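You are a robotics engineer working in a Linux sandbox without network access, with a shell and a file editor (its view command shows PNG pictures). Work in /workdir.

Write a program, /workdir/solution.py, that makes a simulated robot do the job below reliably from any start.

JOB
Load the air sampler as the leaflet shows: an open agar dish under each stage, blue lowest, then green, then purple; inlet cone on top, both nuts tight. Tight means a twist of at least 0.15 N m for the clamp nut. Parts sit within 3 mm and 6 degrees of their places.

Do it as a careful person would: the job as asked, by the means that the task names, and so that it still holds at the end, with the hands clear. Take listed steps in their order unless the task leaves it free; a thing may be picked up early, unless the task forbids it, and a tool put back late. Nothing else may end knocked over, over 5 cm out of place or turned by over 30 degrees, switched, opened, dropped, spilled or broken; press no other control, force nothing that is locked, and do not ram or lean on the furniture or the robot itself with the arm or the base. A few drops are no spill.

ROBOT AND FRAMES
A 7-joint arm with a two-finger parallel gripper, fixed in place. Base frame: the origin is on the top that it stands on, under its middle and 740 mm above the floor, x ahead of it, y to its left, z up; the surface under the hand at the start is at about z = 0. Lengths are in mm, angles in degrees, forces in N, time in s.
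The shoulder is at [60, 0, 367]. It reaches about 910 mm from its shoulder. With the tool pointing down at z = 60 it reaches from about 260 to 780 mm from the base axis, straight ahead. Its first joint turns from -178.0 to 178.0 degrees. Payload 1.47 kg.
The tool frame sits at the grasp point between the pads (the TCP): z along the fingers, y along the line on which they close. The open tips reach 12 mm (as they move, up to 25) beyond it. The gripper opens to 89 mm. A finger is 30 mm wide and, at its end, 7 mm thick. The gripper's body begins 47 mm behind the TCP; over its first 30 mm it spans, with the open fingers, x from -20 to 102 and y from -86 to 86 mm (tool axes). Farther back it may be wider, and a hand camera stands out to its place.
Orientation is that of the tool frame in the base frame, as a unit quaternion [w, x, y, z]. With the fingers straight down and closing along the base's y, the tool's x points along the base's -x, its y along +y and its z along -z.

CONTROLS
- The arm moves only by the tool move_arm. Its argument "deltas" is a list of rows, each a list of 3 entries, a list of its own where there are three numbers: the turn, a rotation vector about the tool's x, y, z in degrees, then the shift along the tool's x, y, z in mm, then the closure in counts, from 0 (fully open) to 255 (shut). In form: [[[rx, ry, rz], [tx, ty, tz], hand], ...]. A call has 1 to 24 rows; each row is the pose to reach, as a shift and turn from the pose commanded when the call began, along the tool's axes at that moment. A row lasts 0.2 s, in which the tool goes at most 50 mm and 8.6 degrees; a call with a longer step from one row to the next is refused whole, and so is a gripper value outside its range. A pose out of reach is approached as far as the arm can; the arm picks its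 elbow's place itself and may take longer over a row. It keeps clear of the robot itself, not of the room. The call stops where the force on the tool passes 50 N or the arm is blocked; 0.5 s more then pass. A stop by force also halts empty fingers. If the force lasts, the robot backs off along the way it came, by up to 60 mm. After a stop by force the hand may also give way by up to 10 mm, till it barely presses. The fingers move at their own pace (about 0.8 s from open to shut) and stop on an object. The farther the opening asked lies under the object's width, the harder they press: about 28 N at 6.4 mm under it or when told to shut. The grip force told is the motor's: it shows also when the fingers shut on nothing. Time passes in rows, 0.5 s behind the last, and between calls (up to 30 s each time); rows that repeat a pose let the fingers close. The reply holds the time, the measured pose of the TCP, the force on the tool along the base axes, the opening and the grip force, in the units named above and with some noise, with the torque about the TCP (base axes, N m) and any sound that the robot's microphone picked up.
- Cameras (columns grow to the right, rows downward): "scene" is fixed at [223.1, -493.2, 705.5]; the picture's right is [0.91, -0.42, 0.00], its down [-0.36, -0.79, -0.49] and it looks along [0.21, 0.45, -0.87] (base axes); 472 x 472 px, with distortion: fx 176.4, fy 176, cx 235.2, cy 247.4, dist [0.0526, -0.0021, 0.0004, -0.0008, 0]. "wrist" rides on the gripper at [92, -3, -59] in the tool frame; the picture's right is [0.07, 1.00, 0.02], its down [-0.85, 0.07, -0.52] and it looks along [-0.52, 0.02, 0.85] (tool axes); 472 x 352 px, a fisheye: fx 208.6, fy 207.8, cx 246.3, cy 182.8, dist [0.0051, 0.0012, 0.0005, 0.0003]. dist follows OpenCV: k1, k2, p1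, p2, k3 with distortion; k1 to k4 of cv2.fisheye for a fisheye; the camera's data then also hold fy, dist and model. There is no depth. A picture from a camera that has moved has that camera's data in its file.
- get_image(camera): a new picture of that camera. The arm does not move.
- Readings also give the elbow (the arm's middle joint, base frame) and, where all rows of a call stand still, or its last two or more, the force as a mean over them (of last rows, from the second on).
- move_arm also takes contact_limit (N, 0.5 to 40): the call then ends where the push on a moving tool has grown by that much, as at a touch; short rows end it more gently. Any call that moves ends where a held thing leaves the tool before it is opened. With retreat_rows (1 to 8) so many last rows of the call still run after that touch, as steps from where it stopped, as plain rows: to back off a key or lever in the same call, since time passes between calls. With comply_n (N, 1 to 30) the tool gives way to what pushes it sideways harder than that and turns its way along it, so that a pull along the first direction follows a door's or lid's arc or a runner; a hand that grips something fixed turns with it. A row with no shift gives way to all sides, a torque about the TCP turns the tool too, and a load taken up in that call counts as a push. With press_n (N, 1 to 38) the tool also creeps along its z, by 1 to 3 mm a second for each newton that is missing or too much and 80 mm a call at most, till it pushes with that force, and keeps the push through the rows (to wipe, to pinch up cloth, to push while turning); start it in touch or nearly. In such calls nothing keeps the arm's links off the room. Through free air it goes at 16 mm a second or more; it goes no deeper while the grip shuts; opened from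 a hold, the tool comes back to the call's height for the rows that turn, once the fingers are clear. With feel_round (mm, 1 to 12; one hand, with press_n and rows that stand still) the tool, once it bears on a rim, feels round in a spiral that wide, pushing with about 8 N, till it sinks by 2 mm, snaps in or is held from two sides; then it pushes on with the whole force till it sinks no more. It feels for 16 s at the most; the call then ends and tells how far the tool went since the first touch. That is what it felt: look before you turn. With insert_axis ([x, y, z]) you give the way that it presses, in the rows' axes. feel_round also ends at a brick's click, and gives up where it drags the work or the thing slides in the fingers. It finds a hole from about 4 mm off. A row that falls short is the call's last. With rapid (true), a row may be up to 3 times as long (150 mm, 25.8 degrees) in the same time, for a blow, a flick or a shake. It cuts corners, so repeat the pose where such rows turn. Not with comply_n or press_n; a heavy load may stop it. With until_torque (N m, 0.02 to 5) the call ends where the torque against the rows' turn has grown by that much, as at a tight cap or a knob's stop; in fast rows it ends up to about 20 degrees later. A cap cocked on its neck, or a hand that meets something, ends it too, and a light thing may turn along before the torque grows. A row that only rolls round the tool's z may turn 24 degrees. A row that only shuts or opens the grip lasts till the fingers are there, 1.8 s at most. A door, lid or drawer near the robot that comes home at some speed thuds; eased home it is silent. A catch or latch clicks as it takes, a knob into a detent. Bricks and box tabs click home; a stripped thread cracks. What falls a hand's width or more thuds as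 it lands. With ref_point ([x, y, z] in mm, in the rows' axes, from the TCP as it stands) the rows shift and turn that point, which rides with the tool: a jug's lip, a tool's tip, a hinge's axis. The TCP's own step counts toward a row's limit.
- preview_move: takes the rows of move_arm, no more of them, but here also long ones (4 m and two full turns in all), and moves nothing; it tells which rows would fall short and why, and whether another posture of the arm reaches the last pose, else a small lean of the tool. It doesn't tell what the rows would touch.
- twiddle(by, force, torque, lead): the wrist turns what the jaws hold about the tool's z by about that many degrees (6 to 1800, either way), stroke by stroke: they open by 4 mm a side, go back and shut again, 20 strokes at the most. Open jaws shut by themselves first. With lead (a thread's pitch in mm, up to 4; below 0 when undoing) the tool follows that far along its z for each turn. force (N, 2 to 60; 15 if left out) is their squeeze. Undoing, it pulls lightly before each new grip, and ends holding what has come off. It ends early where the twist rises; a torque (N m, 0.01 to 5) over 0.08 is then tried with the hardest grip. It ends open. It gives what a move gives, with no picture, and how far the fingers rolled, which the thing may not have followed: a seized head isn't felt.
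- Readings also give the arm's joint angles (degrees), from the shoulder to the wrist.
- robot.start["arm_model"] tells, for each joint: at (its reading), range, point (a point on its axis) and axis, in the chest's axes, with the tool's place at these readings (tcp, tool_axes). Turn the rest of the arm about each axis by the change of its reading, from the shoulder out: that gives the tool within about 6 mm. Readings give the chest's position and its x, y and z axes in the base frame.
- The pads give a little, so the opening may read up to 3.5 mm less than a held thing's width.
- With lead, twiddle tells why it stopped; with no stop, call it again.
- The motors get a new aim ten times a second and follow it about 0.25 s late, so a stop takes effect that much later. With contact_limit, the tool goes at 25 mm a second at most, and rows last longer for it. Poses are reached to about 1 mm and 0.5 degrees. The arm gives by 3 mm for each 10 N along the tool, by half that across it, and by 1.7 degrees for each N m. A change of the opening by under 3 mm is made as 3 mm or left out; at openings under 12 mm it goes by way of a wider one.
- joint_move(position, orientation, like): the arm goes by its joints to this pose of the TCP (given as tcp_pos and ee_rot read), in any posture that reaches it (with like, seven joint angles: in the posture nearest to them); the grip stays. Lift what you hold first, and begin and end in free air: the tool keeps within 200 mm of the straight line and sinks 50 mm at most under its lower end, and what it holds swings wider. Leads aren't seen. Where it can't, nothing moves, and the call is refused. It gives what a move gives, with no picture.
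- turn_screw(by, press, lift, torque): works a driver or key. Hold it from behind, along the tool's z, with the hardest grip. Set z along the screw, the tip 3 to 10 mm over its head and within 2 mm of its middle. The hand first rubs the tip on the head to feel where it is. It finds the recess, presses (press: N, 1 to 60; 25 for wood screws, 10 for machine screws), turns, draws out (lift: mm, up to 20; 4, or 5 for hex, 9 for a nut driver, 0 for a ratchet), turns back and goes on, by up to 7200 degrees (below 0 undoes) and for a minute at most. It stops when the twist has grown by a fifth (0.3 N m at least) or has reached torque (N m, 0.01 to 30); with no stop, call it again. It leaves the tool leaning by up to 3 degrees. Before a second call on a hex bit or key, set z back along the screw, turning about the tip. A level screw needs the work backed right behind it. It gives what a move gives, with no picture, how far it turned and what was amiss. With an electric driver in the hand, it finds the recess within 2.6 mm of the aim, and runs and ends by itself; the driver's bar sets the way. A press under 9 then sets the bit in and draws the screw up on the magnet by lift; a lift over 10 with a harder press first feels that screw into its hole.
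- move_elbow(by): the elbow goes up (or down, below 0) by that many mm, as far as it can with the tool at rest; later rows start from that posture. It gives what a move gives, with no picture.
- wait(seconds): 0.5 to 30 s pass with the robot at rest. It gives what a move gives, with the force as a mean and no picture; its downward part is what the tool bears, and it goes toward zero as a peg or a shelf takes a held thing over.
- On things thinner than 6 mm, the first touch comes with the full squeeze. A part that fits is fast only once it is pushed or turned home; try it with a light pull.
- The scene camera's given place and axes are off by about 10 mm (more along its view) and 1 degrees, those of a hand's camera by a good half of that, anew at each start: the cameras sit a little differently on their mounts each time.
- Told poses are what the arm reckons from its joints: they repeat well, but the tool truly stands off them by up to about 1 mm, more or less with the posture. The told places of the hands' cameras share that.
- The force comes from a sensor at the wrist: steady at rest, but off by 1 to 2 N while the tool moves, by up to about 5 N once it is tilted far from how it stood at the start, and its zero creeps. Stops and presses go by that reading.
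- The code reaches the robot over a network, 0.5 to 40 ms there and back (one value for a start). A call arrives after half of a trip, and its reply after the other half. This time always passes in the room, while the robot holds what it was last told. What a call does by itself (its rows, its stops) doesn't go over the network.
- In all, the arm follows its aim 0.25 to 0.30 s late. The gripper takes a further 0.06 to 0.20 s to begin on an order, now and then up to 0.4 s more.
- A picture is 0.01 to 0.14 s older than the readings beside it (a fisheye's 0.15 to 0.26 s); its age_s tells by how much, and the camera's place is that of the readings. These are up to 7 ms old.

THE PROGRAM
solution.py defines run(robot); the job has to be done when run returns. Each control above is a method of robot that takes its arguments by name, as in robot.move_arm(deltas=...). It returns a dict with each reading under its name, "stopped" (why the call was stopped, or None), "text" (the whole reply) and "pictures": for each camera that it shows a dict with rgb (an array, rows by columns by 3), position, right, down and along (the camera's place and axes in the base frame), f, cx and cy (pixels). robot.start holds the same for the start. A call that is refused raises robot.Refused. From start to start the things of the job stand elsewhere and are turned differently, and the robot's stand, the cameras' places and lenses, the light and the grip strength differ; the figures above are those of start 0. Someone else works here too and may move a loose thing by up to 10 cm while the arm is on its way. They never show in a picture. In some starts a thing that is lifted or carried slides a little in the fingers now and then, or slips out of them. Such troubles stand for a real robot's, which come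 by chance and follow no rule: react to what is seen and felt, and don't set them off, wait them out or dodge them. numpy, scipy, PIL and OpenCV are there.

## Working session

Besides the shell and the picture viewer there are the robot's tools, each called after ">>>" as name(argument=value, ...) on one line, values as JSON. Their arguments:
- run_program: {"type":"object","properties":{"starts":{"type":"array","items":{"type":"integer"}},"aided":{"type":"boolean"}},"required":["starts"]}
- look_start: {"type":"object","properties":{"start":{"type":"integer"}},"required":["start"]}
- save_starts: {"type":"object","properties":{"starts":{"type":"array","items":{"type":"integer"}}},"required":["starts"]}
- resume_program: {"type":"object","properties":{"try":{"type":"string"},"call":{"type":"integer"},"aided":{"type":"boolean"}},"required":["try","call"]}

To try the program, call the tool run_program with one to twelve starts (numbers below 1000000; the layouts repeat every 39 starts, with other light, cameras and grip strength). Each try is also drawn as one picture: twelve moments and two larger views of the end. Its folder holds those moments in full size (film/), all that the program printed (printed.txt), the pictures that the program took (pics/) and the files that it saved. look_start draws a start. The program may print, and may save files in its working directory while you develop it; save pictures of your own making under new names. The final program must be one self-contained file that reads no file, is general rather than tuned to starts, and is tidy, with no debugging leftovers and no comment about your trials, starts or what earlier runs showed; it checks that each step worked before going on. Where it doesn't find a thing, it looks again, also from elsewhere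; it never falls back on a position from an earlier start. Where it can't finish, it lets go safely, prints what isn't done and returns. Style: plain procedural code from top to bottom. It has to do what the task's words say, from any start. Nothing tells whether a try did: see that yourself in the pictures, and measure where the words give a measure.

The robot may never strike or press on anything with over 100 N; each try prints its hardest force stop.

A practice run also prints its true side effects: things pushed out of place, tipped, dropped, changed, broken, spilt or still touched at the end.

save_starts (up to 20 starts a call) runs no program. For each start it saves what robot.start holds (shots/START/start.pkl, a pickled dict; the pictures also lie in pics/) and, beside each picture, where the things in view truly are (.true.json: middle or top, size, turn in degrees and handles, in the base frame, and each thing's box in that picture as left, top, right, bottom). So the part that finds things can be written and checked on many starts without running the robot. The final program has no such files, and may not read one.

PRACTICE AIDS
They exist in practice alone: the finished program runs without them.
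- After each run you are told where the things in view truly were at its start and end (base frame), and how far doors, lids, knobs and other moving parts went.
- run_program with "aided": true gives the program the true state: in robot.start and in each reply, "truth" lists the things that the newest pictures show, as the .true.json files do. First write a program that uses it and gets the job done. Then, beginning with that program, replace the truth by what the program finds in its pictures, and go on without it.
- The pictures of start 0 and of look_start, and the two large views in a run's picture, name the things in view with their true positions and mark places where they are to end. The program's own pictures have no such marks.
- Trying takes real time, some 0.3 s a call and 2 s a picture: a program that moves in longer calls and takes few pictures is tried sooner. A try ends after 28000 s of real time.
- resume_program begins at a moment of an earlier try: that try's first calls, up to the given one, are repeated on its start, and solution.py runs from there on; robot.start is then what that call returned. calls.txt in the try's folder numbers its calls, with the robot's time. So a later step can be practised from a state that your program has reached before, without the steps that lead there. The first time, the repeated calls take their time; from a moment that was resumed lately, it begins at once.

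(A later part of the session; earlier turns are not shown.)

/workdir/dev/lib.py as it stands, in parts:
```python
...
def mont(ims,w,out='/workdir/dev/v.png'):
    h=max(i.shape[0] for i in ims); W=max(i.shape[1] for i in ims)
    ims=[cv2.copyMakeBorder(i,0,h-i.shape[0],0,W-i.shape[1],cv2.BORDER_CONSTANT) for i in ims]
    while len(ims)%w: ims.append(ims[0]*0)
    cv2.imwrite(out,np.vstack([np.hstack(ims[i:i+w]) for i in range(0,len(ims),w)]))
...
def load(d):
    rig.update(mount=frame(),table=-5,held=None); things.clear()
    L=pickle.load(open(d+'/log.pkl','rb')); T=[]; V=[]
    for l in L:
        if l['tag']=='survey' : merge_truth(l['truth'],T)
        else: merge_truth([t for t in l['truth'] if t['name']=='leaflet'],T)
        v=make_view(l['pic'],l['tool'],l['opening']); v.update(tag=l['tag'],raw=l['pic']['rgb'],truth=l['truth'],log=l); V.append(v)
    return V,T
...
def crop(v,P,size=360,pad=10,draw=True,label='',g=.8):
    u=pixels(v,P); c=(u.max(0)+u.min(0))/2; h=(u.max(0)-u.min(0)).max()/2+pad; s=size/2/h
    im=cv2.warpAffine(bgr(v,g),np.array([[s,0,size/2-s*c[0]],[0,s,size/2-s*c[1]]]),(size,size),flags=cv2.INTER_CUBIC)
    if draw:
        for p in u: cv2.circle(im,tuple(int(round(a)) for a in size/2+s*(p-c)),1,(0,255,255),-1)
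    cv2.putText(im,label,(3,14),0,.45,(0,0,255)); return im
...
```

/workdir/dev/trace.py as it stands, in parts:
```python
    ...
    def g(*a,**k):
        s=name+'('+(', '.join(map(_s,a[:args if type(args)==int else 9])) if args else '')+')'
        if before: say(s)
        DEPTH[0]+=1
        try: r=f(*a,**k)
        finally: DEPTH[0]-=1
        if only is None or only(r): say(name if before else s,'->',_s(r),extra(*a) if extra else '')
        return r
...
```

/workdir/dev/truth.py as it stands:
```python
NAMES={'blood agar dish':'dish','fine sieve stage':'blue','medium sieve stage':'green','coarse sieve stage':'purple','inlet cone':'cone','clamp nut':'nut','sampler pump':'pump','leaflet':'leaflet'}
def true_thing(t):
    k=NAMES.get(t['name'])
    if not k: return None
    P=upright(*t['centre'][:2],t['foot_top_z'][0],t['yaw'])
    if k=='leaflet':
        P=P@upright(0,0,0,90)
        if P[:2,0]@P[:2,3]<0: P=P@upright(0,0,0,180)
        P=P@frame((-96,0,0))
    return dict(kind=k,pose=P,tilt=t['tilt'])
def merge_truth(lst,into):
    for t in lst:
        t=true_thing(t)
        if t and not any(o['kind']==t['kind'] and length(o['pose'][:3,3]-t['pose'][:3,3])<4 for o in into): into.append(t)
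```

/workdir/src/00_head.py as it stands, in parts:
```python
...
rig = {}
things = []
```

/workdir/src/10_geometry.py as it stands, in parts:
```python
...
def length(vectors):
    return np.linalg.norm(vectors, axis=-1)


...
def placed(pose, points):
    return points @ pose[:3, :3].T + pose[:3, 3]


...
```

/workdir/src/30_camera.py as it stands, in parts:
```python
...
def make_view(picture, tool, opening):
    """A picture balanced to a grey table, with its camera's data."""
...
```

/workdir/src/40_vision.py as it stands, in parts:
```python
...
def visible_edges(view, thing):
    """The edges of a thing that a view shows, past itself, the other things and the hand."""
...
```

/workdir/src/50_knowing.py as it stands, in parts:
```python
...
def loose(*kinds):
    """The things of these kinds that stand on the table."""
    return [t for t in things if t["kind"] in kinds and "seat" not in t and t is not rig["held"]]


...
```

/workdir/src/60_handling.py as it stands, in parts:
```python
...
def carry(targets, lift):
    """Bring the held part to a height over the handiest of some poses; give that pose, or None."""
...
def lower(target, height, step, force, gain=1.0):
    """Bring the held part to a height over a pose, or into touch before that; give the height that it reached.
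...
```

```bash
cd /workdir && cut -c1-230 runs/011_start1/printed.txt | head -210 | grep -v "recognise.*True" 
```

```text
   0    0.0 survey()
  40   42.3   take_stock([11]) -> None pump[307 170]0.72 leaflet[412 182]0.68 blue[394 -22]1.04 green[ 193 -289]0.93 purple[175  -4]0.74 cone[ 373 -223]1.14 dish[298 347]1.40 dish[238 425]1.39 dish[ 85 548]1.19 nut[328 536]1.13 nu
  54   86.7   measure_pump() -> True pump@[306.  169.8  -7. ] y106.9 l0.0 ERR[-0.   0.8  0. ] yaw-0.1 tilt0 mount[-0.92, 4.39, -1.44, 0.11, 0.08, 0.1] table-7.0
  54   86.7 survey -> True 
  54   86.7 load(dish, 0, 62, 58)
  54   86.7   pick(dish@[299.3 347.5  -7. ] y0.0 l0.0)
  68  106.0     grip(dish@[299.5 347.2  -7. ] y0.0 l0.0) -> True op49.9 F[0.5, -0.2, -0.5] M[0.03, 0.08, 0.0] g16.4
  68  106.0   pick -> way cost26 lean0 direct=True 
  70  107.0   see_in_hand(view17) -> True [-0.5  0.  28.5] swing[ 0.4 -0.1] like0.85 ERR[-0.5  0.3  0.3] yaw0.0 tilt0
  70  107.0   insert(0, 62, 58)
  73  110.5     carry() -> [306.  169.8  51. ] y6.9 l0.0 
  75  111.5     see_in_hand(view18) -> True [-0.3  0.  28.5] swing[ 0.4 -0.1] like0.82 ERR[ 0.4  0.5 -0. ] yaw0.0 tilt0
  75  111.5     pump_in_place(view18) -> True off[-0.03, -0.21, -0.15] like0.74 ERR[0.2 0.9 0. ] yaw-0.3 tilt0
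  76  116.5     lower() -> 15.82 of 16 miss[-0.6 -0.2] F[0.7, -0.5, -0.5] M[0.07, 0.11, 0.0] g16.4
  77  117.5     lower() -> 12.22 of 12 miss[0.1 1.2] F[0.5, -0.4, -0.5] M[0.05, 0.07, 0.0] g16.5
  78  118.4     lower() -> 10.12 of 9.5 miss[-0.6 -0.3] F[0.6, -0.1, -0.4] M[0.01, 0.08, 0.0] g16.7
  79  119.3     lower() -> 7.22 of 7.5 miss[ 0.3 -0.7] F[0.9, -0.4, -0.3] M[0.05, 0.12, 0.0] g16.0
  80  120.1     lower() -> 6.12 of 6 miss[0.1 0.9] F[0.7, -0.3, -0.4] M[0.04, 0.1, 0.01] g16.5
  81  122.2     lower() -> 0.42 of -4 miss[-0.2  0.4] F[0.6, -0.5, 0.3] M[0.04, 0.08, 0.0] g16.1 STOP
  83  123.2     see_in_hand(view19) -> True [-4.3  0.1 32.8] swing[ 3.2 -0.2] like0.84 ERR[-1.6 -3.3 -3.9] yaw0.0 tilt0
  86  128.0     see_in_hand(view20) -> True [-3.7  0.1 32.8] swing[ 2.9 -0.1] like0.80 ERR[-2.  -2.8 -3.3] yaw0.0 tilt0
  86  128.0     pump_in_place(view20) -> True off[0.02, -0.05, -0.14] like0.74 ERR[0.  0.9 0. ] yaw-0.3 tilt0
  87  133.0     lower() -> 16.02 of 16 miss[0.4 0. ] F[0.5, -0.3, -0.4] M[0.06, 0.08, 0.01] g16.4
  88  134.1     lower() -> 12.53 of 12 miss[0.4 0.3] F[0.6, -0.4, -0.3] M[0.06, 0.1, 0.01] g16.2
  89  135.1     lower() -> 9.83 of 9.5 miss[ 0.1 -0.1] F[0.8, -0.1, -0.3] M[0.01, 0.11, 0.01] g16.0
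  90  138.4     lower() -> -2.07 of -4 miss[ 0.2 -0.5] F[0.4, -0.2, 0.0] M[0.02, 0.07, 0.01] g16.4 STOP
  92  139.4     see_in_hand(view21) -> True [-3.1  0.  32.4] swing[-2.4 -0.1] like0.83 ERR[-0.6 -2.2 -0.7] yaw0.0 tilt5
  95  144.0     see_in_hand(view22) -> True [-2.3  0.1 32.2] swing[-2.2 -0. ] like0.84 ERR[-1. -1. -0.] yaw0.0 tilt5
  95  144.0     pump_in_place(view22) -> True off[-0.09, -0.14, -0.05] like0.70 ERR[0.2 0.8 0. ] yaw-0.2 tilt0
  96  149.0     lower() -> 16.42 of 16 miss[0.2 0.4] F[0.7, -0.2, 0.0] M[0.03, 0.1, 0.0] g16.1
  97  150.2     lower() -> 11.85 of 12 miss[0.5 0.3] F[0.7, -0.3, 0.1] M[0.03, 0.12, 0.01] g16.2
  98  151.1     lower() -> 9.44 of 9.5 miss[0.5 0.3] F[0.6, -0.4, -0.1] M[0.04, 0.1, 0.01] g16.5
  99  151.8     lower() -> 7.14 of 7.5 miss[-0.5 -0.4] F[0.8, -0.2, -0.3] M[0.02, 0.12, 0.0] g16.5
 100  152.6     lower() -> 5.93 of 6 miss[0.1 0.2] F[0.3, -1.7, 0.2] M[0.14, 0.1, 0.04] g16.0
 101  154.7     lower() -> 0.03 of -4 miss[-0.2 -0.3] F[0.8, -1.5, 0.4] M[0.14, 0.15, 0.02] g16.5 STOP
 103  155.7     see_in_hand(view23) -> True [-3.1  0.1 32.1] swing[-2.5 -0. ] like0.86 ERR[-2.1 -2.8 -1.7] yaw0.0 tilt2
 103  155.7   insert -> True 
 108  161.0 load -> True 
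 108  161.0 load(blue, 0, 149, 62)
 108  161.0   pick(blue@[394.1 -22.6  -7. ] y118.0 l0.0)
 121  177.0     grip(blue@[393.6 -22.8  -7. ] y118.0 l0.0) -> True op60.1 F[0.7, -0.3, -1.3] M[0.04, 0.11, 0.0] g21.9
 121  177.0   pick -> way cost33 lean0 direct=True 
 123  178.0   see_in_hand(view27) -> True [-1.   0.4 26.8] swing[ 0.3 -0.3] like0.76 ERR[-0.3  0.5  0.8] yaw0.4 tilt0
 123  178.0   insert(0, 149, 62)
 126  182.6     carry() -> [306.  169.8  55. ] y-73.1 l0.0 
 128  183.6     see_in_hand(view28) -> True [-0.9  0.6 27.2] swing[ 0.1 -0.3] like0.78 ERR[ 0.4  0.5 -0.2] yaw-0.1 tilt0
 128  183.6     pump_in_place(view28) -> True off[0.01, 0.02, -0.01] like0.56 ERR[-0.5  2.6  0. ] yaw-0.5 tilt0
 129  185.1     lower() -> 99.38 of 99 miss[0.7 0.7] F[0.7, 0.0, -1.2] M[0.01, 0.1, 0.0] g22.2
 130  186.2     lower() -> 94.88 of 95 miss[ 0.  -0.3] F[0.6, -0.2, -1.0] M[0.03, 0.09, -0.01] g22.3
 131  187.1     lower() -> 92.49 of 92.5 miss[0.1 0. ] F[1.1, 0.0, -0.9] M[0.0, 0.14, 0.0] g21.7
 132  189.3     lower() -> 86.79 of 81 miss[-0.1 -0. ] F[0.5, -0.2, 0.0] M[-0.02, 0.09, -0.01] g21.6 STOP
 135  191.7     see_in_hand(view29) -> True [-1.   0.3 27.1] swing[ 0.2 -0.2] like0.77 ERR[0.3 0.2 0.2] yaw0.5 tilt0
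 135  191.7     pump_in_place(view29) -> True off[0.31, 0.17, 0.02] like0.57 ERR[-0.7  2.8  0. ] yaw-0.4 tilt0
 136  193.3     lower() -> 99.16 of 99 miss[ 0.1 -0.2] F[0.6, 0.0, -1.2] M[0.0, 0.09, 0.0] g21.6
 137  194.4     lower() -> 94.56 of 95 miss[-0.  -0.1] F[0.6, -0.1, -1.0] M[0.01, 0.09, 0.0] g22.4
 138  195.4     lower() -> 92.56 of 92.5 miss[0.2 0.8] F[0.5, -0.1, -1.4] M[0.02, 0.08, 0.0] g21.8
 139  196.3     lower() -> 90.66 of 90.5 miss[-0.2  0.3] F[0.7, -0.1, -1.2] M[0.01, 0.1, 0.0] g22.2
 140  197.0     lower() -> 88.76 of 89 miss[ 0.2 -0.1] F[0.6, -0.2, -1.2] M[0.03, 0.08, 0.0] g22.3
 141  198.4     lower() -> 86.86 of 81 miss[0.7 0.3] F[0.8, -0.1, -0.2] M[0.0, 0.1, -0.01] g22.2 STOP
 144  200.8     see_in_hand(view30) -> True [-1.   0.3 26.9] swing[ 0.2 -0.2] like0.77 ERR[0.5 0.1 0.1] yaw0.4 tilt0
 144  200.8     pump_in_place(view30) -> True off[0.16, 0.14, -0.06] like0.53 ERR[-0.6  2.7  0. ] yaw-0.5 tilt0
 145  202.4     lower() -> 99.26 of 99 miss[0.1 0.3] F[1.0, -0.1, -1.2] M[0.01, 0.14, 0.01] g21.8
 146  203.5     lower() -> 95.16 of 95 miss[0.  0.2] F[0.9, 0.0, -1.2] M[0.01, 0.12, 0.0] g21.9
 147  204.5     lower() -> 92.16 of 92.5 miss[-0.1 -0.7] F[0.6, -0.1, -1.1] M[0.0, 0.09, 0.01] g21.8
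 148  205.2     lower() -> 90.47 of 90.5 miss[0.1 0.4] F[0.6, -0.3, -1.2] M[0.04, 0.08, 0.01] g22.0
 149  205.9     lower() -> 88.96 of 89 miss[-0.3  0.4] F[0.6, -0.1, -1.1] M[0.01, 0.08, 0.0] g22.1
 150  207.4     lower() -> 86.86 of 81 miss[-0.1  0.5] F[0.5, -0.2, -0.1] M[0.06, 0.12, 0.02] g21.5 STOP
 153  209.7     see_in_hand(view31) -> True [-0.8  0.1 27. ] swing[ 0.2 -0.2] like0.77 ERR[-0.3  0.1 -0.8] yaw0.5 tilt0
 153  209.7     pump_in_place(view31) -> True off[0.58, 0.34, -0.15] like0.55 ERR[-0.9  3.   0. ] yaw-0.6 tilt0
 154  211.3     lower() -> 98.99 of 99 miss[ 0.5 -0.5] F[0.9, 0.0, -1.2] M[-0.01, 0.14, 0.01] g21.2
 155  212.5     lower() -> 94.90 of 95 miss[-0.4  0.1] F[0.7, 0.1, -1.2] M[-0.02, 0.1, 0.0] g21.7
 156  213.4     lower() -> 92.10 of 92.5 miss[0.1 0.3] F[0.6, -0.1, -1.3] M[0.02, 0.09, 0.0] g21.5
 157  216.3     lower() -> 81.60 of 81 miss[0.2 0.3] F[0.8, 0.0, -1.1] M[0.0, 0.11, 0.0] g22.2
 158  220.8     lower() -> 3.30 of 4 miss[0.2 0.3] F[0.7, -0.7, -1.1] M[0.02, 0.11, 0.01] g22.0
 159  222.3     lower() -> 1.20 of -4 miss[0.1 0.2] F[0.6, -0.4, -0.2] M[-0.01, 0.1, 0.01] g21.7 STOP
 161  223.3     see_in_hand(view32) -> True [-0.3  0.3 26.6] swing[-3.6 -0.2] like0.64 ERR[0.1 0.9 3.5] yaw0.3 tilt4
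 161  223.3   insert -> True 
 166  229.0 load -> True 
 166  229.0 load(dish, 0, 86, 82)
 166  229.0   pick(dish@[236.8 424.3  -7. ] y-0.0 l0.0)
 179  245.2     grip(dish@[237.4 423.6  -7. ] y-0.0 l0.0) -> True op49.9 F[0.8, -0.2, -0.6] M[0.02, 0.12, 0.0] g16.1
 179  245.2   pick -> way cost25 lean0 direct=True 
 181  246.2   see_in_hand(view36) -> True [ 0.   0.1 27.9] swing[ 0.5 -0.1] like0.89 ERR[-1.1  0.5  0.1] yaw-0.0 tilt0
 181  246.2   insert(0, 86, 82)
 184  250.4     carry() -> [305.6 171.6  75. ] y-8.5 l0.0 
 186  251.4     see_in_hand(view37) -> True [-0.   0.3 28. ] swing[ 0.5 -0.2] like0.81 ERR[ 0.2 -0.   0.5] yaw-0.0 tilt0
 186  251.4     pump_in_place(view37) -> True off[-0.02, -0.14, 0.16] like0.69 ERR[0.4 1.1 0. ] yaw-0.1 tilt0
 187  255.3     lower() -> 16.43 of 16 miss[0.4 0.2] F[0.6, 0.0, -0.4] M[0.0, 0.11, 0.0] g16.4
 188  256.5     lower() -> 11.63 of 12 miss[0.3 0.3] F[0.7, 0.2, -0.3] M[-0.02, 0.11, 0.0] g16.8
 189  257.4     lower() -> 10.23 of 9.5 miss[-0.7 -0.4] F[0.7, 0.0, -0.4] M[0.0, 0.11, 0.0] g16.1
 190  258.3     lower() -> 7.63 of 7.5 miss[0.7 0.6] F[0.7, 0.0, -0.3] M[0.0, 0.1, 0.0] g16.3
 191  259.1     lower() -> 5.63 of 6 miss[-0.1 -0.7] F[0.8, 0.0, -0.3] M[-0.01, 0.12, 0.0] g16.5
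 192  261.2     lower() -> 0.03 of -4 miss[-0.  -0.6] F[0.7, 0.3, 0.2] M[-0.03, 0.1, 0.0] g16.2 STOP
 194  262.3     see_in_hand(view38) -> True [-2.9  0.2 31.5] swing[ 1.2 -0.1] like0.83 ERR[-1.3 -1.9 -3.4] yaw-0.0 tilt0
 197  266.5     see_in_hand(view39) -> True [-2.8  0.2 31.3] swing[ 1.2 -0.1] like0.83 ERR[-1.3 -1.5 -3.2] yaw-0.0 tilt0
 197  266.5     pump_in_place(view39) -> True off[-0.25, 0.18, 0.02] like0.69 ERR[0.2 0.8 0. ] yaw-0.3 tilt0
 198  270.4     lower() -> 16.01 of 16 miss[-0.3 -0.1] F[0.8, -0.1, -0.8] M[0.01, 0.13, 0.0] g17.1
 199  271.5     lower() -> 12.30 of 12 miss[ 0.4 -0. ] F[0.8, 0.1, -0.2] M[-0.02, 0.13, 0.01] g17.1
 200  272.5     lower() -> 9.90 of 9.5 miss[ 0.1 -0.2] F[0.7, -0.2, -0.4] M[0.02, 0.11, 0.01] g16.8
 201  275.7     lower() -> -1.20 of -4 miss[-0.2  0.2] F[0.9, -0.2, 0.0] M[-0.01, 0.17, 0.0] g17.0 STOP
 203  276.7     see_in_hand(view40) -> True [-2.2  0.3 31.9] swing[ 0.  -0.1] like0.77 ERR[-1.6 -1.3 -1.8] yaw-0.0 tilt5
 203  276.7   insert -> True 
 208  282.0 load -> True 
 208  282.0 load(green, 0, 149, 86)
 208  282.0   pick(green@[ 192.3 -288.2   -7. ] y61.9 l0.0)
 222  299.4     grip(green@[ 191.5 -288.2   -7. ] y61.9 l0.0) -> True op60.1 F[0.7, 0.0, -1.3] M[0.01, 0.11, 0.01] g21.7
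 222  299.4   pick -> way cost37 lean0 direct=True 
 224  300.4   see_in_hand(view44) -> True [ 0.4  0.1 26. ] swing[-0.   0.4] like0.74 ERR[ 0.8  0.6 -0.3] yaw-0.1 tilt0
 224  300.4   insert(0, 149, 86)
 227  304.9     carry() -> [306.3 170.   79. ] y-73.3 l0.0 
 229  305.9     see_in_hand(view45) -> True [ 0.3 -0.1 25.9] swing[-0.   0.4] like0.73 ERR[ 0.3 -0.5 -0.4] yaw-0.4 tilt0
 229  305.9     pump_in_place(view45) -> True off[-0.02, 0.01, -0.01] like0.82 ERR[-0.6  2.2  0. ] yaw-0.4 tilt0
 230  307.4     lower() -> 74.97 of 75 miss[-0.6 -0.3] F[0.9, -0.2, -1.0] M[0.03, 0.14, 0.0] g21.8
 231  308.5     lower() -> 71.07 of 71 miss[-0.1  0.6] F[0.7, -0.2, -1.4] M[0.02, 0.11, 0.0] g21.9
 232  309.4     lower() -> 68.77 of 68.5 miss[-0.1  0.1] F[0.8, 0.0, -1.1] M[0.0, 0.13, 0.01] g22.1
 233  311.8     lower() -> 62.67 of 57 miss[0.1 0.2] F[0.6, -0.4, 0.5] M[-0.04, 0.11, -0.03] g22.2 STOP
 236  314.1     see_in_hand(view46) -> True [ 0.2 -0.1 25.7] swing[0.2 0.3] like0.75 ERR[-0.5 -0.   0.3] yaw-0.4 tilt0
 236  314.1     pump_in_place(view46) -> True off[0.28, 0.05, 0.04] like0.83 ERR[-0.7  2.5  0. ] yaw-0.3 tilt0
 237  315.8     lower() -> 74.68 of 75 miss[ 0.3 -0.1] F[0.8, 0.0, -1.1] M[0.0, 0.12, 0.0] g22.2
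 238  316.7     lower() -> 71.68 of 71 miss[-0.   0.3] F[0.9, 0.0, -1.1] M[-0.01, 0.14, 0.01] g21.9
 239  317.6     lower() -> 68.38 of 68.5 miss[-0.4  0.2] F[0.9, 0.0, -1.2] M[0.0, 0.14, 0.01] g22.5
 240  318.4     lower() -> 66.18 of 66.5 miss[-0.2 -0.1] F[0.8, 0.0, -1.1] M[-0.01, 0.13, 0.01] g22.2
 241  320.1     lower() -> 63.08 of 57 miss[ 0.1 -0.2] F[0.9, -0.8, -0.1] M[0.03, 0.13, 0.02] g22.0 STOP
 244  322.5     see_in_hand(view47) -> True [ 0.4  0.  25.6] swing[0.  0.4] like0.74 ERR[ 0.4 -0.1 -0.3] yaw-0.4 tilt0
 244  322.5     pump_in_place(view47) -> True off[0.41, -0.02, 0.0] like0.76 ERR[-0.7  2.6  0. ] yaw-0.4 tilt0
 245  323.9     lower() -> 75.45 of 75 miss[0.2 0.5] F[0.9, 0.1, -1.1] M[-0.03, 0.13, 0.0] g21.8
 246  325.1     lower() -> 71.05 of 71 miss[ 0.6 -0.4] F[0.9, 0.0, -0.9] M[-0.01, 0.15, 0.0] g21.7
 247  326.0     lower() -> 67.86 of 68.5 miss[-0.1  0.5] F[0.9, -0.1, -1.0] M[0.01, 0.15, 0.0] g22.1
 248  326.7     lower() -> 66.75 of 66.5 miss[ 0.2 -0.2] F[0.6, 0.0, -1.0] M[-0.01, 0.11, 0.0] g21.9
 249  327.5     lower() -> 65.55 of 65 miss[0.2 0.1] F[0.7, 0.2, -1.1] M[-0.03, 0.12, 0.0] g21.9
 250  329.0     lower() -> 63.25 of 57 miss[ 0.1 -0. ] F[0.7, 0.0, 0.0] M[0.01, 0.14, 0.02] g22.5 STOP
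 253  331.3     see_in_hand(view48) -> True [ 0.2  0.2 25.8] swing[-0.1  0.4] like0.74 ERR[-0.1  0.7  0.5] yaw0.6 tilt0
 253  331.3     pump_in_place(view48) -> True off[0.8, -0.2, 0.1] like0.78 ERR[-0.6  3.   0. ] yaw-0.3 tilt0
 254  332.8     lower() -> 75.41 of 75 miss[ 0.1 -0.3] F[0.8, -0.1, -1.1] M[0.0, 0.12, 0.0] g21.9
 255  333.9     lower() -> 70.81 of 71 miss[ 0.3 -0. ] F[0.8, 0.2, -1.2] M[-0.03, 0.12, 0.0] g22.0
 256  334.8     lower() -> 68.41 of 68.5 miss[-0.   0.7] F[0.8, 0.1, -1.2] M[-0.02, 0.12, 0.01] g22.0
 257  335.6     lower() -> 66.81 of 66.5 miss[-0.1 -0.5] F[1.0, 0.1, -1.1] M[-0.02, 0.15, 0.0] g22.0
 258  336.3     lower() -> 65.21 of 65 miss[0.  0.5] F[0.9, 0.3, -1.1] M[-0.06, 0.15, 0.0] g22.6
 259  338.6     lower() -> 56.51 of 57 miss[-0.1  0.5] F[0.9, 0.2, -1.0] M[-0.03, 0.13, 0.0] g22.5
 260  342.2     lower() -> 8.01 of 4 miss[0.8 0.6] F[0.9, 0.4, -1.1] M[-0.06, 0.13, 0.0] g22.3 STOP
 262  343.9     lower() -> 7.31 of 4 miss[0.8 0.5] F[0.6, 0.4, 0.3] M[-0.05, 0.1, 0.01] g22.2 STOP
 264  345.6     lower() -> 7.21 of 4 miss[0.6 0.6] F[0.6, 0.2, 0.2] M[-0.02, 0.07, 0.0] g21.7 STOP
 266  347.3     lower() -> 6.91 of 4 miss[1.  0.4] F[0.8, 0.4, 0.0] M[-0.04, 0.1, 0.01] g22.3 STOP
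 268  349.1     lower() -> 6.91 of -4 miss[1.  0.4] F[0.7, 0.4, -0.4] M[-0.06, 0.1, 0.0] g22.6 STOP
 271  352.9     see_in_hand(view49) -> True [ 0.3  0.2 25.4] swing[-0.9  0.1] like0.74 ERR[-0.1  0.2  1.5] yaw-0.2 tilt2
 271  352.9     pump_in_place(view49) -> True off[0.36, -0.08, -0.01] like0.81 ERR[-0.6  2.6  0. ] yaw-0.4 tilt0
 272  354.5     lower() -> 75.39 of 75 miss[ 0.2 -0.2] F[0.8, 0.1, -1.4] M[-0.02, 0.13, 0.0] g22.6
 273  355.6     lower() -> 70.29 of 71 miss[0.1 0.2] F[0.8, 0.1, -1.2] M[-0.02, 0.12, 0.0] g21.8
 274  356.4     lower() -> 69.09 of 68.5 miss[0.  0.1] F[0.7, 0.0, -1.1] M[0.0, 0.11, 0.0] g22.0
 275  358.6     lower() -> 62.88 of 57 miss[0.3 0.3] F[0.8, 0.2, -0.7] M[-0.05, 0.09, 0.01] g22.0 STOP
 278  360.9     see_in_hand(view50) -> True [ 0.4 -0.  25.3] swing[-1.  -0.1] like0.73 ERR[-0.3  0.5  0.1] yaw0.3 tilt0
 278  360.9     pump_in_place(view50) -> True off[1.07, 0.03, 0.02] like0.80 ERR[-0.9  3.2  0. ] yaw-0.3 tilt0
 279  362.6     lower() -> 75.07 of 75 miss[0.5 0.1] F[0.7, 0.3, -1.3] M[-0.05, 0.11, 0.0] g22.1
 280  363.7     lower() -> 71.27 of 71 miss[-0.2 -0.1] F[0.9, 0.2, -1.2] M[-0.03, 0.14, 0.0] g22.1
 281  364.6     lower() -> 68.47 of 68.5 miss[-0.  -0.1] F[0.9, 0.2, -1.4] M[-0.04, 0.15, 0.0] g22.1
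 282  366.9     lower() -> 61.87 of 57 miss[-0.1 -0.4] F[0.7, 0.1, -1.2] M[-0.04, 0.13, 0.01] g22.3 STOP
 285  369.2     see_in_hand(view51) -> True [ 0.4  0.3 25. ] swing[-1.1 -0.2] like0.71 ERR[-0.6  0.5  0.3] yaw-0.3 tilt0
 285  369.2     pump_in_place(view51) -> True off[0.49, -0.09, -0.14] like0.83 ERR[-0.6  2.7  0. ] yaw-0.5 tilt0
 286  370.8     lower() -> 75.68 of 75 miss[0.8 0.4] F[0.7, 0.3, -1.2] M[-0.04, 0.11, 0.0] g21.5
 287  372.0     lower() -> 70.68 of 71 miss[-0.9  0.2] F[0.9, 0.3, -1.2] M[-0.05, 0.14, 0.0] g21.8
 288  372.9     lower() -> 68.78 of 68.5 miss[ 0.2 -0.9] F[0.8, 0.3, -1.1] M[-0.04, 0.13, 0.0] g22.1
 289  373.8     lower() -> 65.98 of 66.5 miss[0.3 0.6] F[0.7, 0.2, -1.1] M[-0.03, 0.12, 0.0] g21.8
 290  374.6     lower() -> 65.58 of 65 miss[0.  0.6] F[0.7, 0.2, -1.1] M[-0.04, 0.12, 0.01] g22.0
 291  376.7     lower() -> 60.38 of 57 miss[ 0.7 -0.1] F[2.1, 0.0, -1.8] M[-0.04, 0.1, 0.07] g22.4 STOP
 294  379.1     see_in_hand(view52) -> True [ 0.1  0.  25.2] swing[ 1.9 -0.3] like0.76 ERR[ 0.3 -0.3  2.7] yaw0.4 tilt2
 294  379.1     pump_in_place(view52) -> True off[0.4, 0.06, -0.02] like0.82 ERR[-0.8  2.6  0. ] yaw-0.4 tilt0
 295  380.5     lower() -> 75.22 of 75 miss[-0.1  0.1] F[0.6, 0.4, -1.3] M[-0.05, 0.08, 0.01] g22.1
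 296  381.6     lower() -> 70.92 of 71 miss[ 0.3 -0.2] F[0.6, 0.4, -1.1] M[-0.06, 0.09, 0.01] g21.9
 297  382.6     lower() -> 68.02 of 68.5 miss[ 0.2 -0.2] F[0.8, 0.3, -1.1] M[-0.05, 0.13, 0.0] g22.0
 298  384.7     lower() -> 63.12 of 57 miss[0.1 0.1] F[0.5, 0.5, 0.2] M[-0.04, 0.1, 0.02] g22.2 STOP
 299  386.1   insert -> False 
 299  386.1   park()
 302  389.3     carry() -> [349.3 -20.2  -7. ] y180.0 l0.0 
 304  390.3     see_in_hand(view53) -> True [-0.2  0.3 24.8] swing[ 2.2 -0.4] like0.75 ERR[-0.3  0.2 -0. ] yaw0.1 tilt0
 305  393.6     lower() -> 7.92 of 8 miss[1.  0.2] F[0.5, 0.2, -1.0] M[-0.04, 0.08, 0.0] g22.2
 306  395.7     lower() -> 0.02 of -5 miss[0.1 0.5] F[0.5, 0.6, -0.3] M[-0.1, 0.13, 0.0] g22.1 STOP
 308  398.4   park -> None 
 308  398.4   pick(green@[349.3 -20.2  -7. ] y180.0 l0.0)
 321  412.6     grip(green@[349.9 -20.   -7. ] y180.0 l0.0) -> True op60.1 F[0.7, 0.5, -1.4] M[-0.08, 0.11, 0.01] g22.1
 321  412.6   pick -> way cost36 lean0 direct=True 
 323  413.6   see_in_hand(view56) -> True [ 0.   0.1 25.9] swing[ 0.4 -0. ] like0.75 ERR[-0.3  0.7  0. ] yaw0.1 tilt0
 323  413.6   insert(0, 149, 86)
 326  418.0     carry() -> [305.4 171.2  79. ] y106.6 l0.0 
 328  419.0     see_in_hand(view57) -> True [-0.5  0.5 26. ] swing[ 0.2 -0.1] like0.72 ERR[-0.4  1.1  0.3] yaw0.4 tilt1
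 328  419.0     pump_in_place(view57) -> True off[-0.0, -0.01, -0.01] like0.72 ERR[-0.4 -0.1  0. ] yaw-0.2 tilt0
 329  420.4     lower() -> 75.38 of 75 miss[0.3 0.3] F[0.6, 0.4, -1.2] M[-0.07, 0.1, 0.0] g21.5
 330  421.6     lower() -> 70.68 of 71 miss[0.2 0.2] F[0.5, 0.3, -1.1] M[-0.05, 0.09, 0.0] g22.5
 331  422.5     lower() -> 68.58 of 68.5 miss[-0.2  0.1] F[0.5, 0.4, -1.3] M[-0.07, 0.08, 0.0] g22.2
 332  425.4     lower() -> 57.08 of 57 miss[-0.3  0.4] F[0.6, 0.7, -1.0] M[-0.06, 0.09, 0.0] g21.8
 333  426.8     lower() -> 48.48 of 4 miss[0.1 0.4] F[0.5, 1.0, -1.0] M[-0.07, 0.08, 0.0] g21.7 STOP
 335  428.6     lower() -> 47.98 of 4 miss[0.4 0.7] F[0.4, 0.6, -1.2] M[-0.06, 0.11, 0.0] g22.2 STOP
 337  430.2     lower() -> 47.18 of 4 miss[0.1 0.8] F[0.5, 0.4, -1.2] M[-0.06, 0.09, 0.01] g21.7 STOP
 339  433.9     lower() -> 6.78 of 4 miss[0.  0.9] F[0.6, 0.8, 0.4] M[-0.05, 0.07, 0.02] g21.8 STOP
 341  435.9     lower() -> 6.78 of -4 miss[0.1 1. ] F[0.4, 0.7, 0.5] M[-0.08, 0.1, 0.02] g21.9 STOP
 344  439.6     see_in_hand(view58) -> True [-0.6  0.4 24.7] swing[ 0.5 -0.1] like0.74 ERR[-0.9  0.6 -0.3] yaw-0.3 tilt0
 344  439.6     pump_in_place(view58) -> True off[-0.87, -0.27, -0.03] like0.75 ERR[ 0.  -0.9  0. ] yaw-0.2 tilt0
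 345  441.3     lower() -> 75.02 of 75 miss[0.2 0.2] F[0.6, 0.5, -1.1] M[-0.08, 0.09, 0.01] g21.9
```

View /workdir/runs/011_start1/film.png

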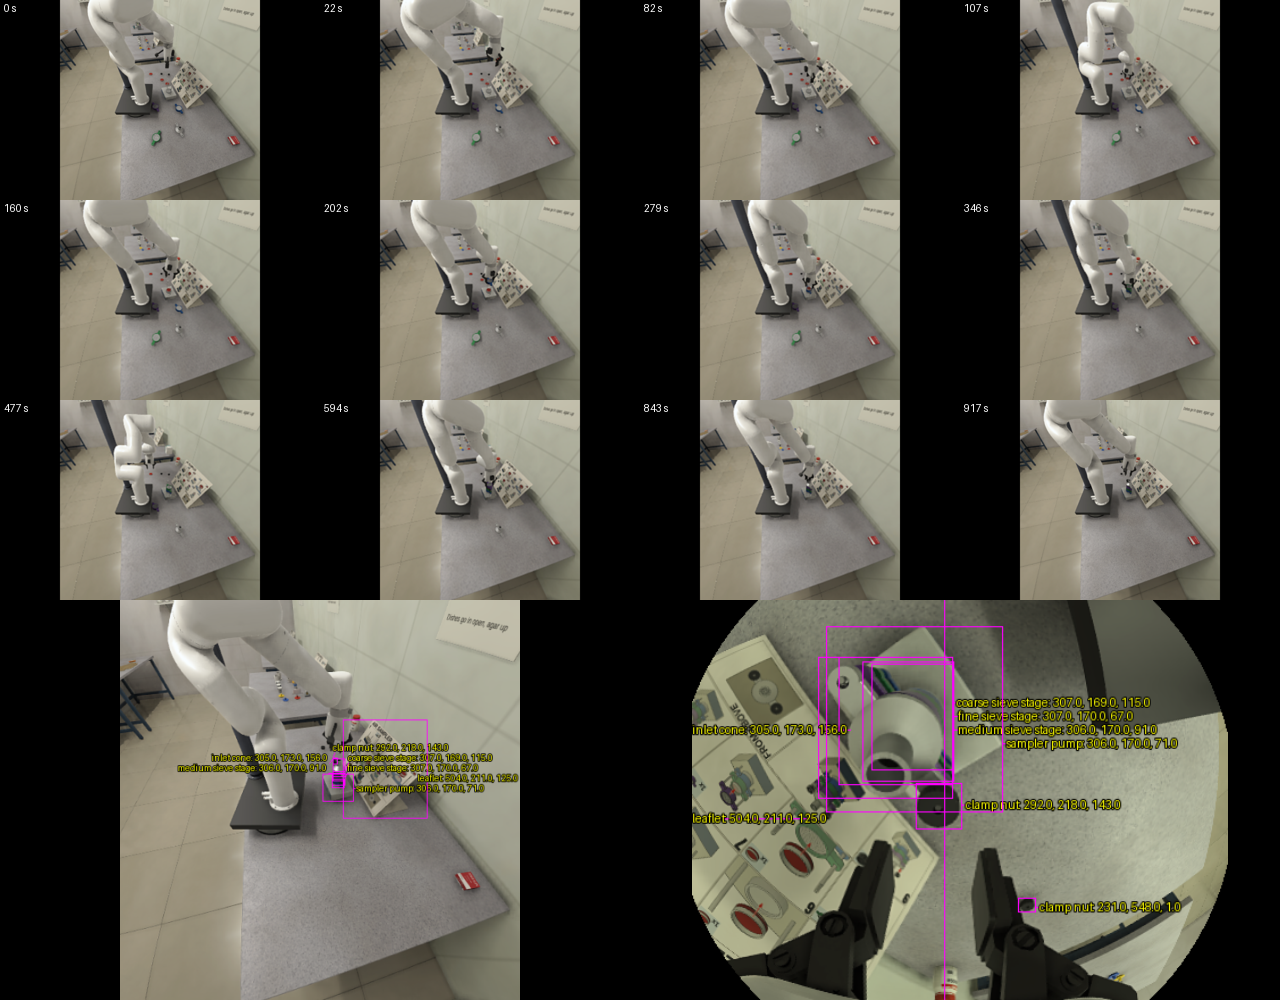

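```bash
cd /workdir && cat > dev/show.sh <<'E'
#!/bin/bash
# compact trace
grep -v "recognise.*-> True\|carry() -> \[" $1/printed.txt | grep -v "lower() .* g[0-9.]*$" | sed 's/ M\[[^]]*\]//; s/  */ /g' | cut -c1-${2:-170}
E
chmod +x dev/show.sh; dev/show.sh runs/011_start1 | awk '$1>344' | head -90; grep recognise runs/011_start1/printed.txt | sed 's/.*recognise(\([a-z]*\).*view\([0-9]*\)).*like/\1 \2 /' | tr '\n' ';' | sed 's/  */ /g; s/ tilt0//g'
```

```text
 349 446.1 lower() -> 61.52 of 57 miss[0.2 0.2] F[0.4, 2.3, -2.0] g22.1 STOP
 352 448.4 see_in_hand(view59) -> True [ 0.7 0.6 24.5] swing[-14.3 -0.2] like0.74 ERR[-0.1 -2.6 15.3] yaw-0.3 tilt15
 352 448.4 pump_in_place(view59) -> True off[-0.76, 0.16, 0.05] like0.73 ERR[-0.4 -0.9 0. ] yaw-0.2 tilt0
 359 459.9 lower() -> 7.99 of 4 miss[0.4 0.2] F[0.6, 0.2, -1.3] g22.1 STOP
 361 461.7 lower() -> 7.46 of 4 miss[0.3 0.6] F[0.6, -0.3, -1.6] g21.2 STOP
 364 465.1 lower() -> -0.68 of -4 miss[0.1 0.5] F[1.1, 0.0, 0.1] g22.1 STOP
 366 466.1 see_in_hand(view60) -> True [ 1.1 0.5 24. ] swing[-14.4 -0.1] like0.60 ERR[-0.5 0.4 -0.3] yaw-0.4 tilt0
 366 466.1 insert -> True 
 371 471.5 load -> True 
 371 471.5 load(dish, 0, 110, 106)
 371 471.5 pick(dish@[ 85.2 549.4 -7. ] y0.0 l0.0)
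 384 489.3 grip(dish@[ 83.6 550.4 -7. ] y-0.0 l0.0) -> True op48.8 F[0.8, 0.3, -0.7] g18.5
 384 489.3 pick -> way cost24 lean0 direct=True 
 386 490.3 see_in_hand(view64) -> True [-0.5 0.2 29. ] swing[-0. -0.] like0.88 ERR[-1. 0.1 0.4] yaw0.0 tilt0
 386 490.3 insert(0, 110, 106)
 391 495.1 see_in_hand(view65) -> True [-0.3 0.2 29.2] swing[-0.1 -0.1] like0.78 ERR[-0.2 0.1 0.6] yaw0.0 tilt0
 391 495.1 pump_in_place(view65) -> True off[-0.0, -0.06, 0.02] like0.70 ERR[1.2 1.4 0.1] yaw0.2 tilt0
 397 503.9 lower() -> -0.05 of -4 miss[-0.2 -0.5] F[1.0, 0.4, 0.5] g18.4 STOP
 399 504.9 see_in_hand(view66) -> True [-0.2 0.2 29.4] swing[-1. -0.1] like0.79 ERR[ 0.1 0.9 -0.2] yaw0.0 tilt0
 399 504.9 insert -> True 
 404 509.9 load -> True 
 404 509.9 load(purple, 0, 149, 110)
 404 509.9 pick(purple@[173.7 -4.9 -7. ] y121.7 l0.0)
 418 526.5 grip(purple@[173.6 -5.3 -7. ] y121.7 l0.0) -> True op60.1 F[0.7, 0.5, -1.6] g21.9
 418 526.5 pick -> way cost271 lean35 direct=False 
 420 527.5 see_in_hand(view70) -> True [ 7.4 0.2 29.6] swing[-32.4 -0.2] like0.69 ERR[-0.4 0.6 0.5] yaw-0.5 tilt0
 420 527.5 park()
 424 530.3 see_in_hand(view71) -> True [ 7.3 0.2 29.7] swing[-32.4 -0.2] like0.69 ERR[-0.5 0.7 0.4] yaw-0.0 tilt0
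 426 535.6 lower() -> 0.13 of -5 miss[ 0.4 -0.1] F[1.2, 0.7, -0.3] g22.2 STOP
 428 538.3 park -> None 
 428 538.3 pick(purple@[345.6 -50.4 -7. ] y140.0 l0.0)
 441 553.2 grip(purple@[345.6 -51. -7. ] y140.1 l0.0) -> True op60.1 F[1.1, 0.5, -1.6] g22.3
 441 553.2 pick -> way cost39 lean0 direct=True 
 443 554.2 see_in_hand(view74) -> True [ 0.6 0.2 25.9] swing[ 0.2 -0.2] like0.79 ERR[-0. 1. 0.5] yaw-0.0 tilt0
 443 554.2 insert(0, 149, 110)
 448 559.2 see_in_hand(view75) -> True [ 0.5 0.3 26.2] swing[ 0.2 -0.2] like0.69 ERR[ 0.4 0.3 -0.1] yaw0.1 tilt0
 448 559.2 pump_in_place(view75) -> True off[0.01, 0.01, -0.0] like0.72 ERR[-0.4 2.3 0.1] yaw-0.3 tilt0
 454 565.6 lower() -> 38.44 of 33 miss[ 0.1 -0.7] F[1.9, -1.1, -1.6] g22.1 STOP
 457 567.9 see_in_hand(view76) -> True [ 0.8 0.3 26.2] swing[-2.3 -0.1] like0.69 ERR[-0. 0.5 3.1] yaw-0.5 tilt3
 457 567.9 pump_in_place(view76) -> True off[0.17, 0.05, -0.06] like0.73 ERR[-0.4 2.4 0.1] yaw-0.4 tilt0
 461 573.8 lower() -> 39.01 of 33 miss[-0.1 0.3] F[1.5, 0.5, -0.1] g22.1 STOP
 464 576.1 see_in_hand(view77) -> True [ 1. 0.2 26.2] swing[-2.4 -0.1] like0.67 ERR[ 0.2 0.1 -0.1] yaw0.1 tilt0
 464 576.1 pump_in_place(view77) -> True off[1.23, 0.11, -0.01] like0.71 ERR[-0.8 3.4 0.1] yaw-0.4 tilt0
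 470 582.7 lower() -> 38.89 of 33 miss[0.7 0.5] F[1.1, 0.3, -0.2] g21.9 STOP
 473 585.1 see_in_hand(view78) -> True [ 0.8 0.3 26.4] swing[-2.4 -0.1] like0.68 ERR[-0.2 -0. 0.1] yaw-0.4 tilt0
 473 585.1 pump_in_place(view78) -> True off[1.12, 0.03, -0.04] like0.69 ERR[-0.7 3.3 0.1] yaw-0.4 tilt0
 478 594.0 lower() -> 7.22 of 4 miss[ 0.7 -0.1] F[1.2, -0.2, 0.4] g21.6 STOP
 480 595.7 lower() -> 6.82 of 4 miss[0.7 0.2] F[1.2, 0.2, 0.0] g21.8 STOP
 482 597.4 lower() -> 6.82 of 4 miss[0.4 0.1] F[1.6, -0.7, -1.2] g22.3 STOP
 485 601.1 lower() -> -0.98 of -4 miss[0.4 0.2] F[1.2, 0.3, 0.0] g22.4 STOP
 487 602.1 see_in_hand(view79) -> True [ 1. 0.3 26. ] swing[-2.2 -0.2] like0.64 ERR[ 0.4 0.4 -0.5] yaw0.4 tilt0
 487 602.1 insert -> True 
 492 607.4 load -> True 
 492 607.4 load(cone, 0, 156, 134)
 492 607.4 pick(cone@[ 373. -222.9 -7. ] y109.0 l0.0)
 506 626.2 grip(cone@[ 373.4 -222.6 -7. ] y109.0 l0.0) -> True op24.4 F[1.1, 0.3, -1.6] g21.5
 506 626.2 pick -> way cost27 lean0 direct=True 
 508 627.2 see_in_hand(view83) -> True [ 0.4 0.5 52.7] swing[-0.2 -0.3] like0.77 ERR[-0.1 0.6 1.4] yaw0.2 tilt1
 508 627.2 insert(0, 156, 134)
 513 631.7 see_in_hand(view84) -> True [-0.1 0.6 52.5] swing[-0.2 -0.3] like0.73 ERR[-0.3 0.1 1.2] yaw-0.1 tilt1
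 513 631.7 pump_in_place(view84) -> True off[-0.0, 0.03, -0.01] like0.68 ERR[0.2 0.8 0.1] yaw-0.0 tilt0
 520 640.2 lower() -> 8.49 of 4 miss[-0. 0.1] F[0.5, 0.5, -1.4] g22.3 STOP
 522 642.1 lower() -> 5.79 of 4 miss[ 0.3 -0.6] F[1.5, -0.2, -0.8] g22.0 STOP
 523 643.1 lower() -> 5.79 of -4 miss[ 0.3 -0.6] F[1.5, 0.2, -0.4] g21.6 STOP
 526 645.7 see_in_hand(view85) -> True [-0. 0.4 52.8] swing[ 0.9 -0.1] like0.73 ERR[-1. 0.1 2. ] yaw0.2 tilt2
 526 645.7 pump_in_place(view85) -> True off[-0.1, -0.29, 0.0] like0.72 ERR[0.5 0.8 0.1] yaw-0.0 tilt0
 532 653.6 lower() -> 6.38 of 4 miss[ 0.6 -0.3] F[1.6, -0.3, -1.4] g22.1 STOP
 534 655.5 lower() -> 5.88 of 4 miss[ 0.9 -0.4] F[1.0, -0.1, -0.5] g21.7 STOP
 535 656.5 lower() -> 5.88 of -4 miss[ 1. -0.4] F[1.3, 0.0, -0.5] g21.7 STOP
 538 659.1 see_in_hand(view86) -> True [-0.9 0.4 52.6] swing[ 2. -0.1] like0.73 ERR[-0.9 0.4 2. ] yaw-0.1 tilt2
 538 659.1 pump_in_place(view86) -> True off[-0.21, -0.31, -0.0] like0.72 ERR[0.6 0.7 0.1] yaw-0.0 tilt0
 544 665.1 lower() -> 22.45 of 16 miss[0.1 0.6] F[1.0, 0.5, -0.3] g21.4 STOP
 547 667.3 see_in_hand(view87) -> True [-0.6 0.6 52.5] swing[ 1.9 -0.2] like0.73 ERR[-0.1 0.5 0.8] yaw-0.0 tilt0
 547 667.3 pump_in_place(view87) -> True off[-0.06, 0.06, -0.14] like0.67 ERR[0.2 0.8 0.1] yaw-0.2 tilt0
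 551 672.8 lower() -> 22.44 of 16 miss[0.7 0.2] F[0.7, 0.8, -0.3] g21.9 STOP
 554 674.9 see_in_hand(view88) -> True [-0.9 0.6 52.3] swing[ 1.9 -0.2] like0.73 ERR[-0.2 -0.2 0.2] yaw-0.1 tilt0
 554 674.9 pump_in_place(view88) -> True off[-0.11, 0.01, -0.05] like0.70 ERR[0.2 0.8 0.1] yaw-0.1 tilt0
 560 684.5 lower() -> 0.06 of -4 miss[0. 0.] F[0.8, 0.6, -0.2] g21.6 STOP
 562 685.5 see_in_hand(view89) -> True [-0.7 0.4 52.2] swing[ 2.1 -0.2] like0.76 ERR[-0.8 0.2 0.2] yaw0.8 tilt0
 562 685.5 insert -> True 
 567 690.2 load -> True 
 567 690.2 load(nut, 50, 156, 150)
 567 690.2 pick(nut@[330.2 537. -7. ] y0.2 l0.0)
 580 707.1 grip(nut@[329.9 536.1 -7. ] y3.2 l0.0) -> True op26.4 F[1.2, 0.6, -1.1] g16.9
 580 707.1 pick -> way cost24 lean0 direct=True 
 582 708.1 see_in_hand(view93) -> True [-1. -0.1 32.8] swing[-0.4 0.2] like0.70 ERR[-0.7 0.2 0.5] yaw0.0 tilt1
 582 708.1 insert(50, 156, 150)
 586 711.9 see_in_hand(view94) -> True [-1. 0. 32.9] swing[-0.5 0.2] like0.62 ERR[-0.3 0.8 0.2] yaw0.0 tilt0
 586 711.9 pump_in_place(view94) -> True off[0.57, -0.35, 0.07] like0.72 ERR[0.4 1.5 0.1] yaw0.0 tilt0
 592 718.9 lower() -> 0.05 of -4 miss[-0.2 -0.2] F[0.8, 0.5, -0.4] g16.5 STOP
pump 14 0.62 ERR[-0.2 1.4 -1.4] yaw-0.1;dish 15 0.57 ERR[-1.2 1.3 0. ] yaw-0.0;dish 15 0.84 ERR[-0.5 0.2 0. ] yaw0.0;dish 16 0.78 ERR[-0.3 0.4 0. ] yaw0.0;blue 25 0.80 ERR[-0.4 0.2 0. ] yaw-0.0;blue 26 0.79 ERR[-0.4 0. 0. ] yaw0.0;nut 34 0.76 ERR[-1.1 0.1 0. ] yaw0.0;dish 34 0.87 ERR[-0.6 0.6 0. ] yaw-0.0;dish 35 0.85 ERR[-0.3 0.6 0. ] yaw-0.0;green 42 0.81 ERR[0.5 0.8 0. ] yaw-0.1;green 43 0.79 ERR[0.4 0.8 0. ] yaw0.0;green 54 0.78 ERR[-0.1 0. 0. ] yaw-0.0;green 55 0.79 ERR[-0.1 0.1 0. ] yaw0.1;nut 62 0.80 ERR[-1.5 0.4 0. ] yaw0.0;dish 62 0.87 ERR[-1.4 0.4 0. ] yaw0.0;dish 63 0.87 ERR[-1.3 0.3 0. ] yaw0.0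;purple 68 0.63 ERR[-0.4 -0.3 0. ] yaw0.7;purple 69 0.66 ERR[-0.5 -0.5 0. ] yaw0.8;cone 72 0.69 ERR[0. 0.1 0. ] yaw-0.0;purple 72 0.72 ERR[-0.4 -0. 0. ] yaw0.1;purple 73 0.72 ERR[-0.5 0.3 0.1] yaw0.1;cone 81 0.71 ERR[0.4 0.4 0. ] yaw-0.0;cone 82 0.69 ERR[0.2 0.3 0. ] yaw-0.1;nut 91 0.80 ERR[-1.3 0.5 0. ] yaw0.0;nut 91 0.81 ERR[-1.1 1.1 0. ] yaw0.0;nut 92 0.83 ERR[-1.2 1.1 0. ] yaw0.0;
```

```bash
cd /workdir/dev && cat >> lib.py <<'E'
def logof(d): return pickle.load(open(f'/workdir/runs/{d}/log.pkl' if d[0]!='/' else d+'/log.pkl','rb'))
def restore(l):
    T,R=pickle.loads(pickle.dumps(l['state'])); things[:]=T; rig.update(R)
    v=make_view(l['pic'],l['tool'],l['opening']); v.update(tag=l['tag'],truth=l['truth'],raw=l['pic']['rgb']); return v
def true_of(t,v):
    c=[x for x in map(true_thing,v['truth'] or []) if x and x['kind']==t['kind']]
    return min(c,key=lambda x:length((x['pose']-t['pose'])[:3,3])) if c else None
E
cat > pics.py <<'E'
from lib import *
# pics.py run n1 n2 ... : whole pictures; nH = crop of held with outline, nP = pump outline, nS = last seated
L=logof(sys.argv[1]); ims=[]
for a in sys.argv[2:]:
    v=restore(L[int(a.rstrip('HPSh'))])
    if a[-1] in 'HPSh':
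        t=rig['held'] if a[-1] in 'Hh' else loose('pump')[0] if a[-1]=='P' else max((t for t in things if 'seat' in t),key=lambda t:t['seat'][2,3])
        ims.append(crop(v,placed(t['pose'],visible_edges(v,t)[:,:3]),420,label=a+' '+v['tag'],draw=a[-1]!='h'))
    else:
        im=np.ascontiguousarray(v['raw'][...,::-1]); cv2.putText(im,a+' '+v['tag'],(3,14),0,.5,(0,255,255)); ims.append(im)
mont(ims,min(4,len(ims)))
E
python3 pics.py 011_start1 17H 18H 19H 19h 28P 28H 32H 94H
```

```text
(no output)
```

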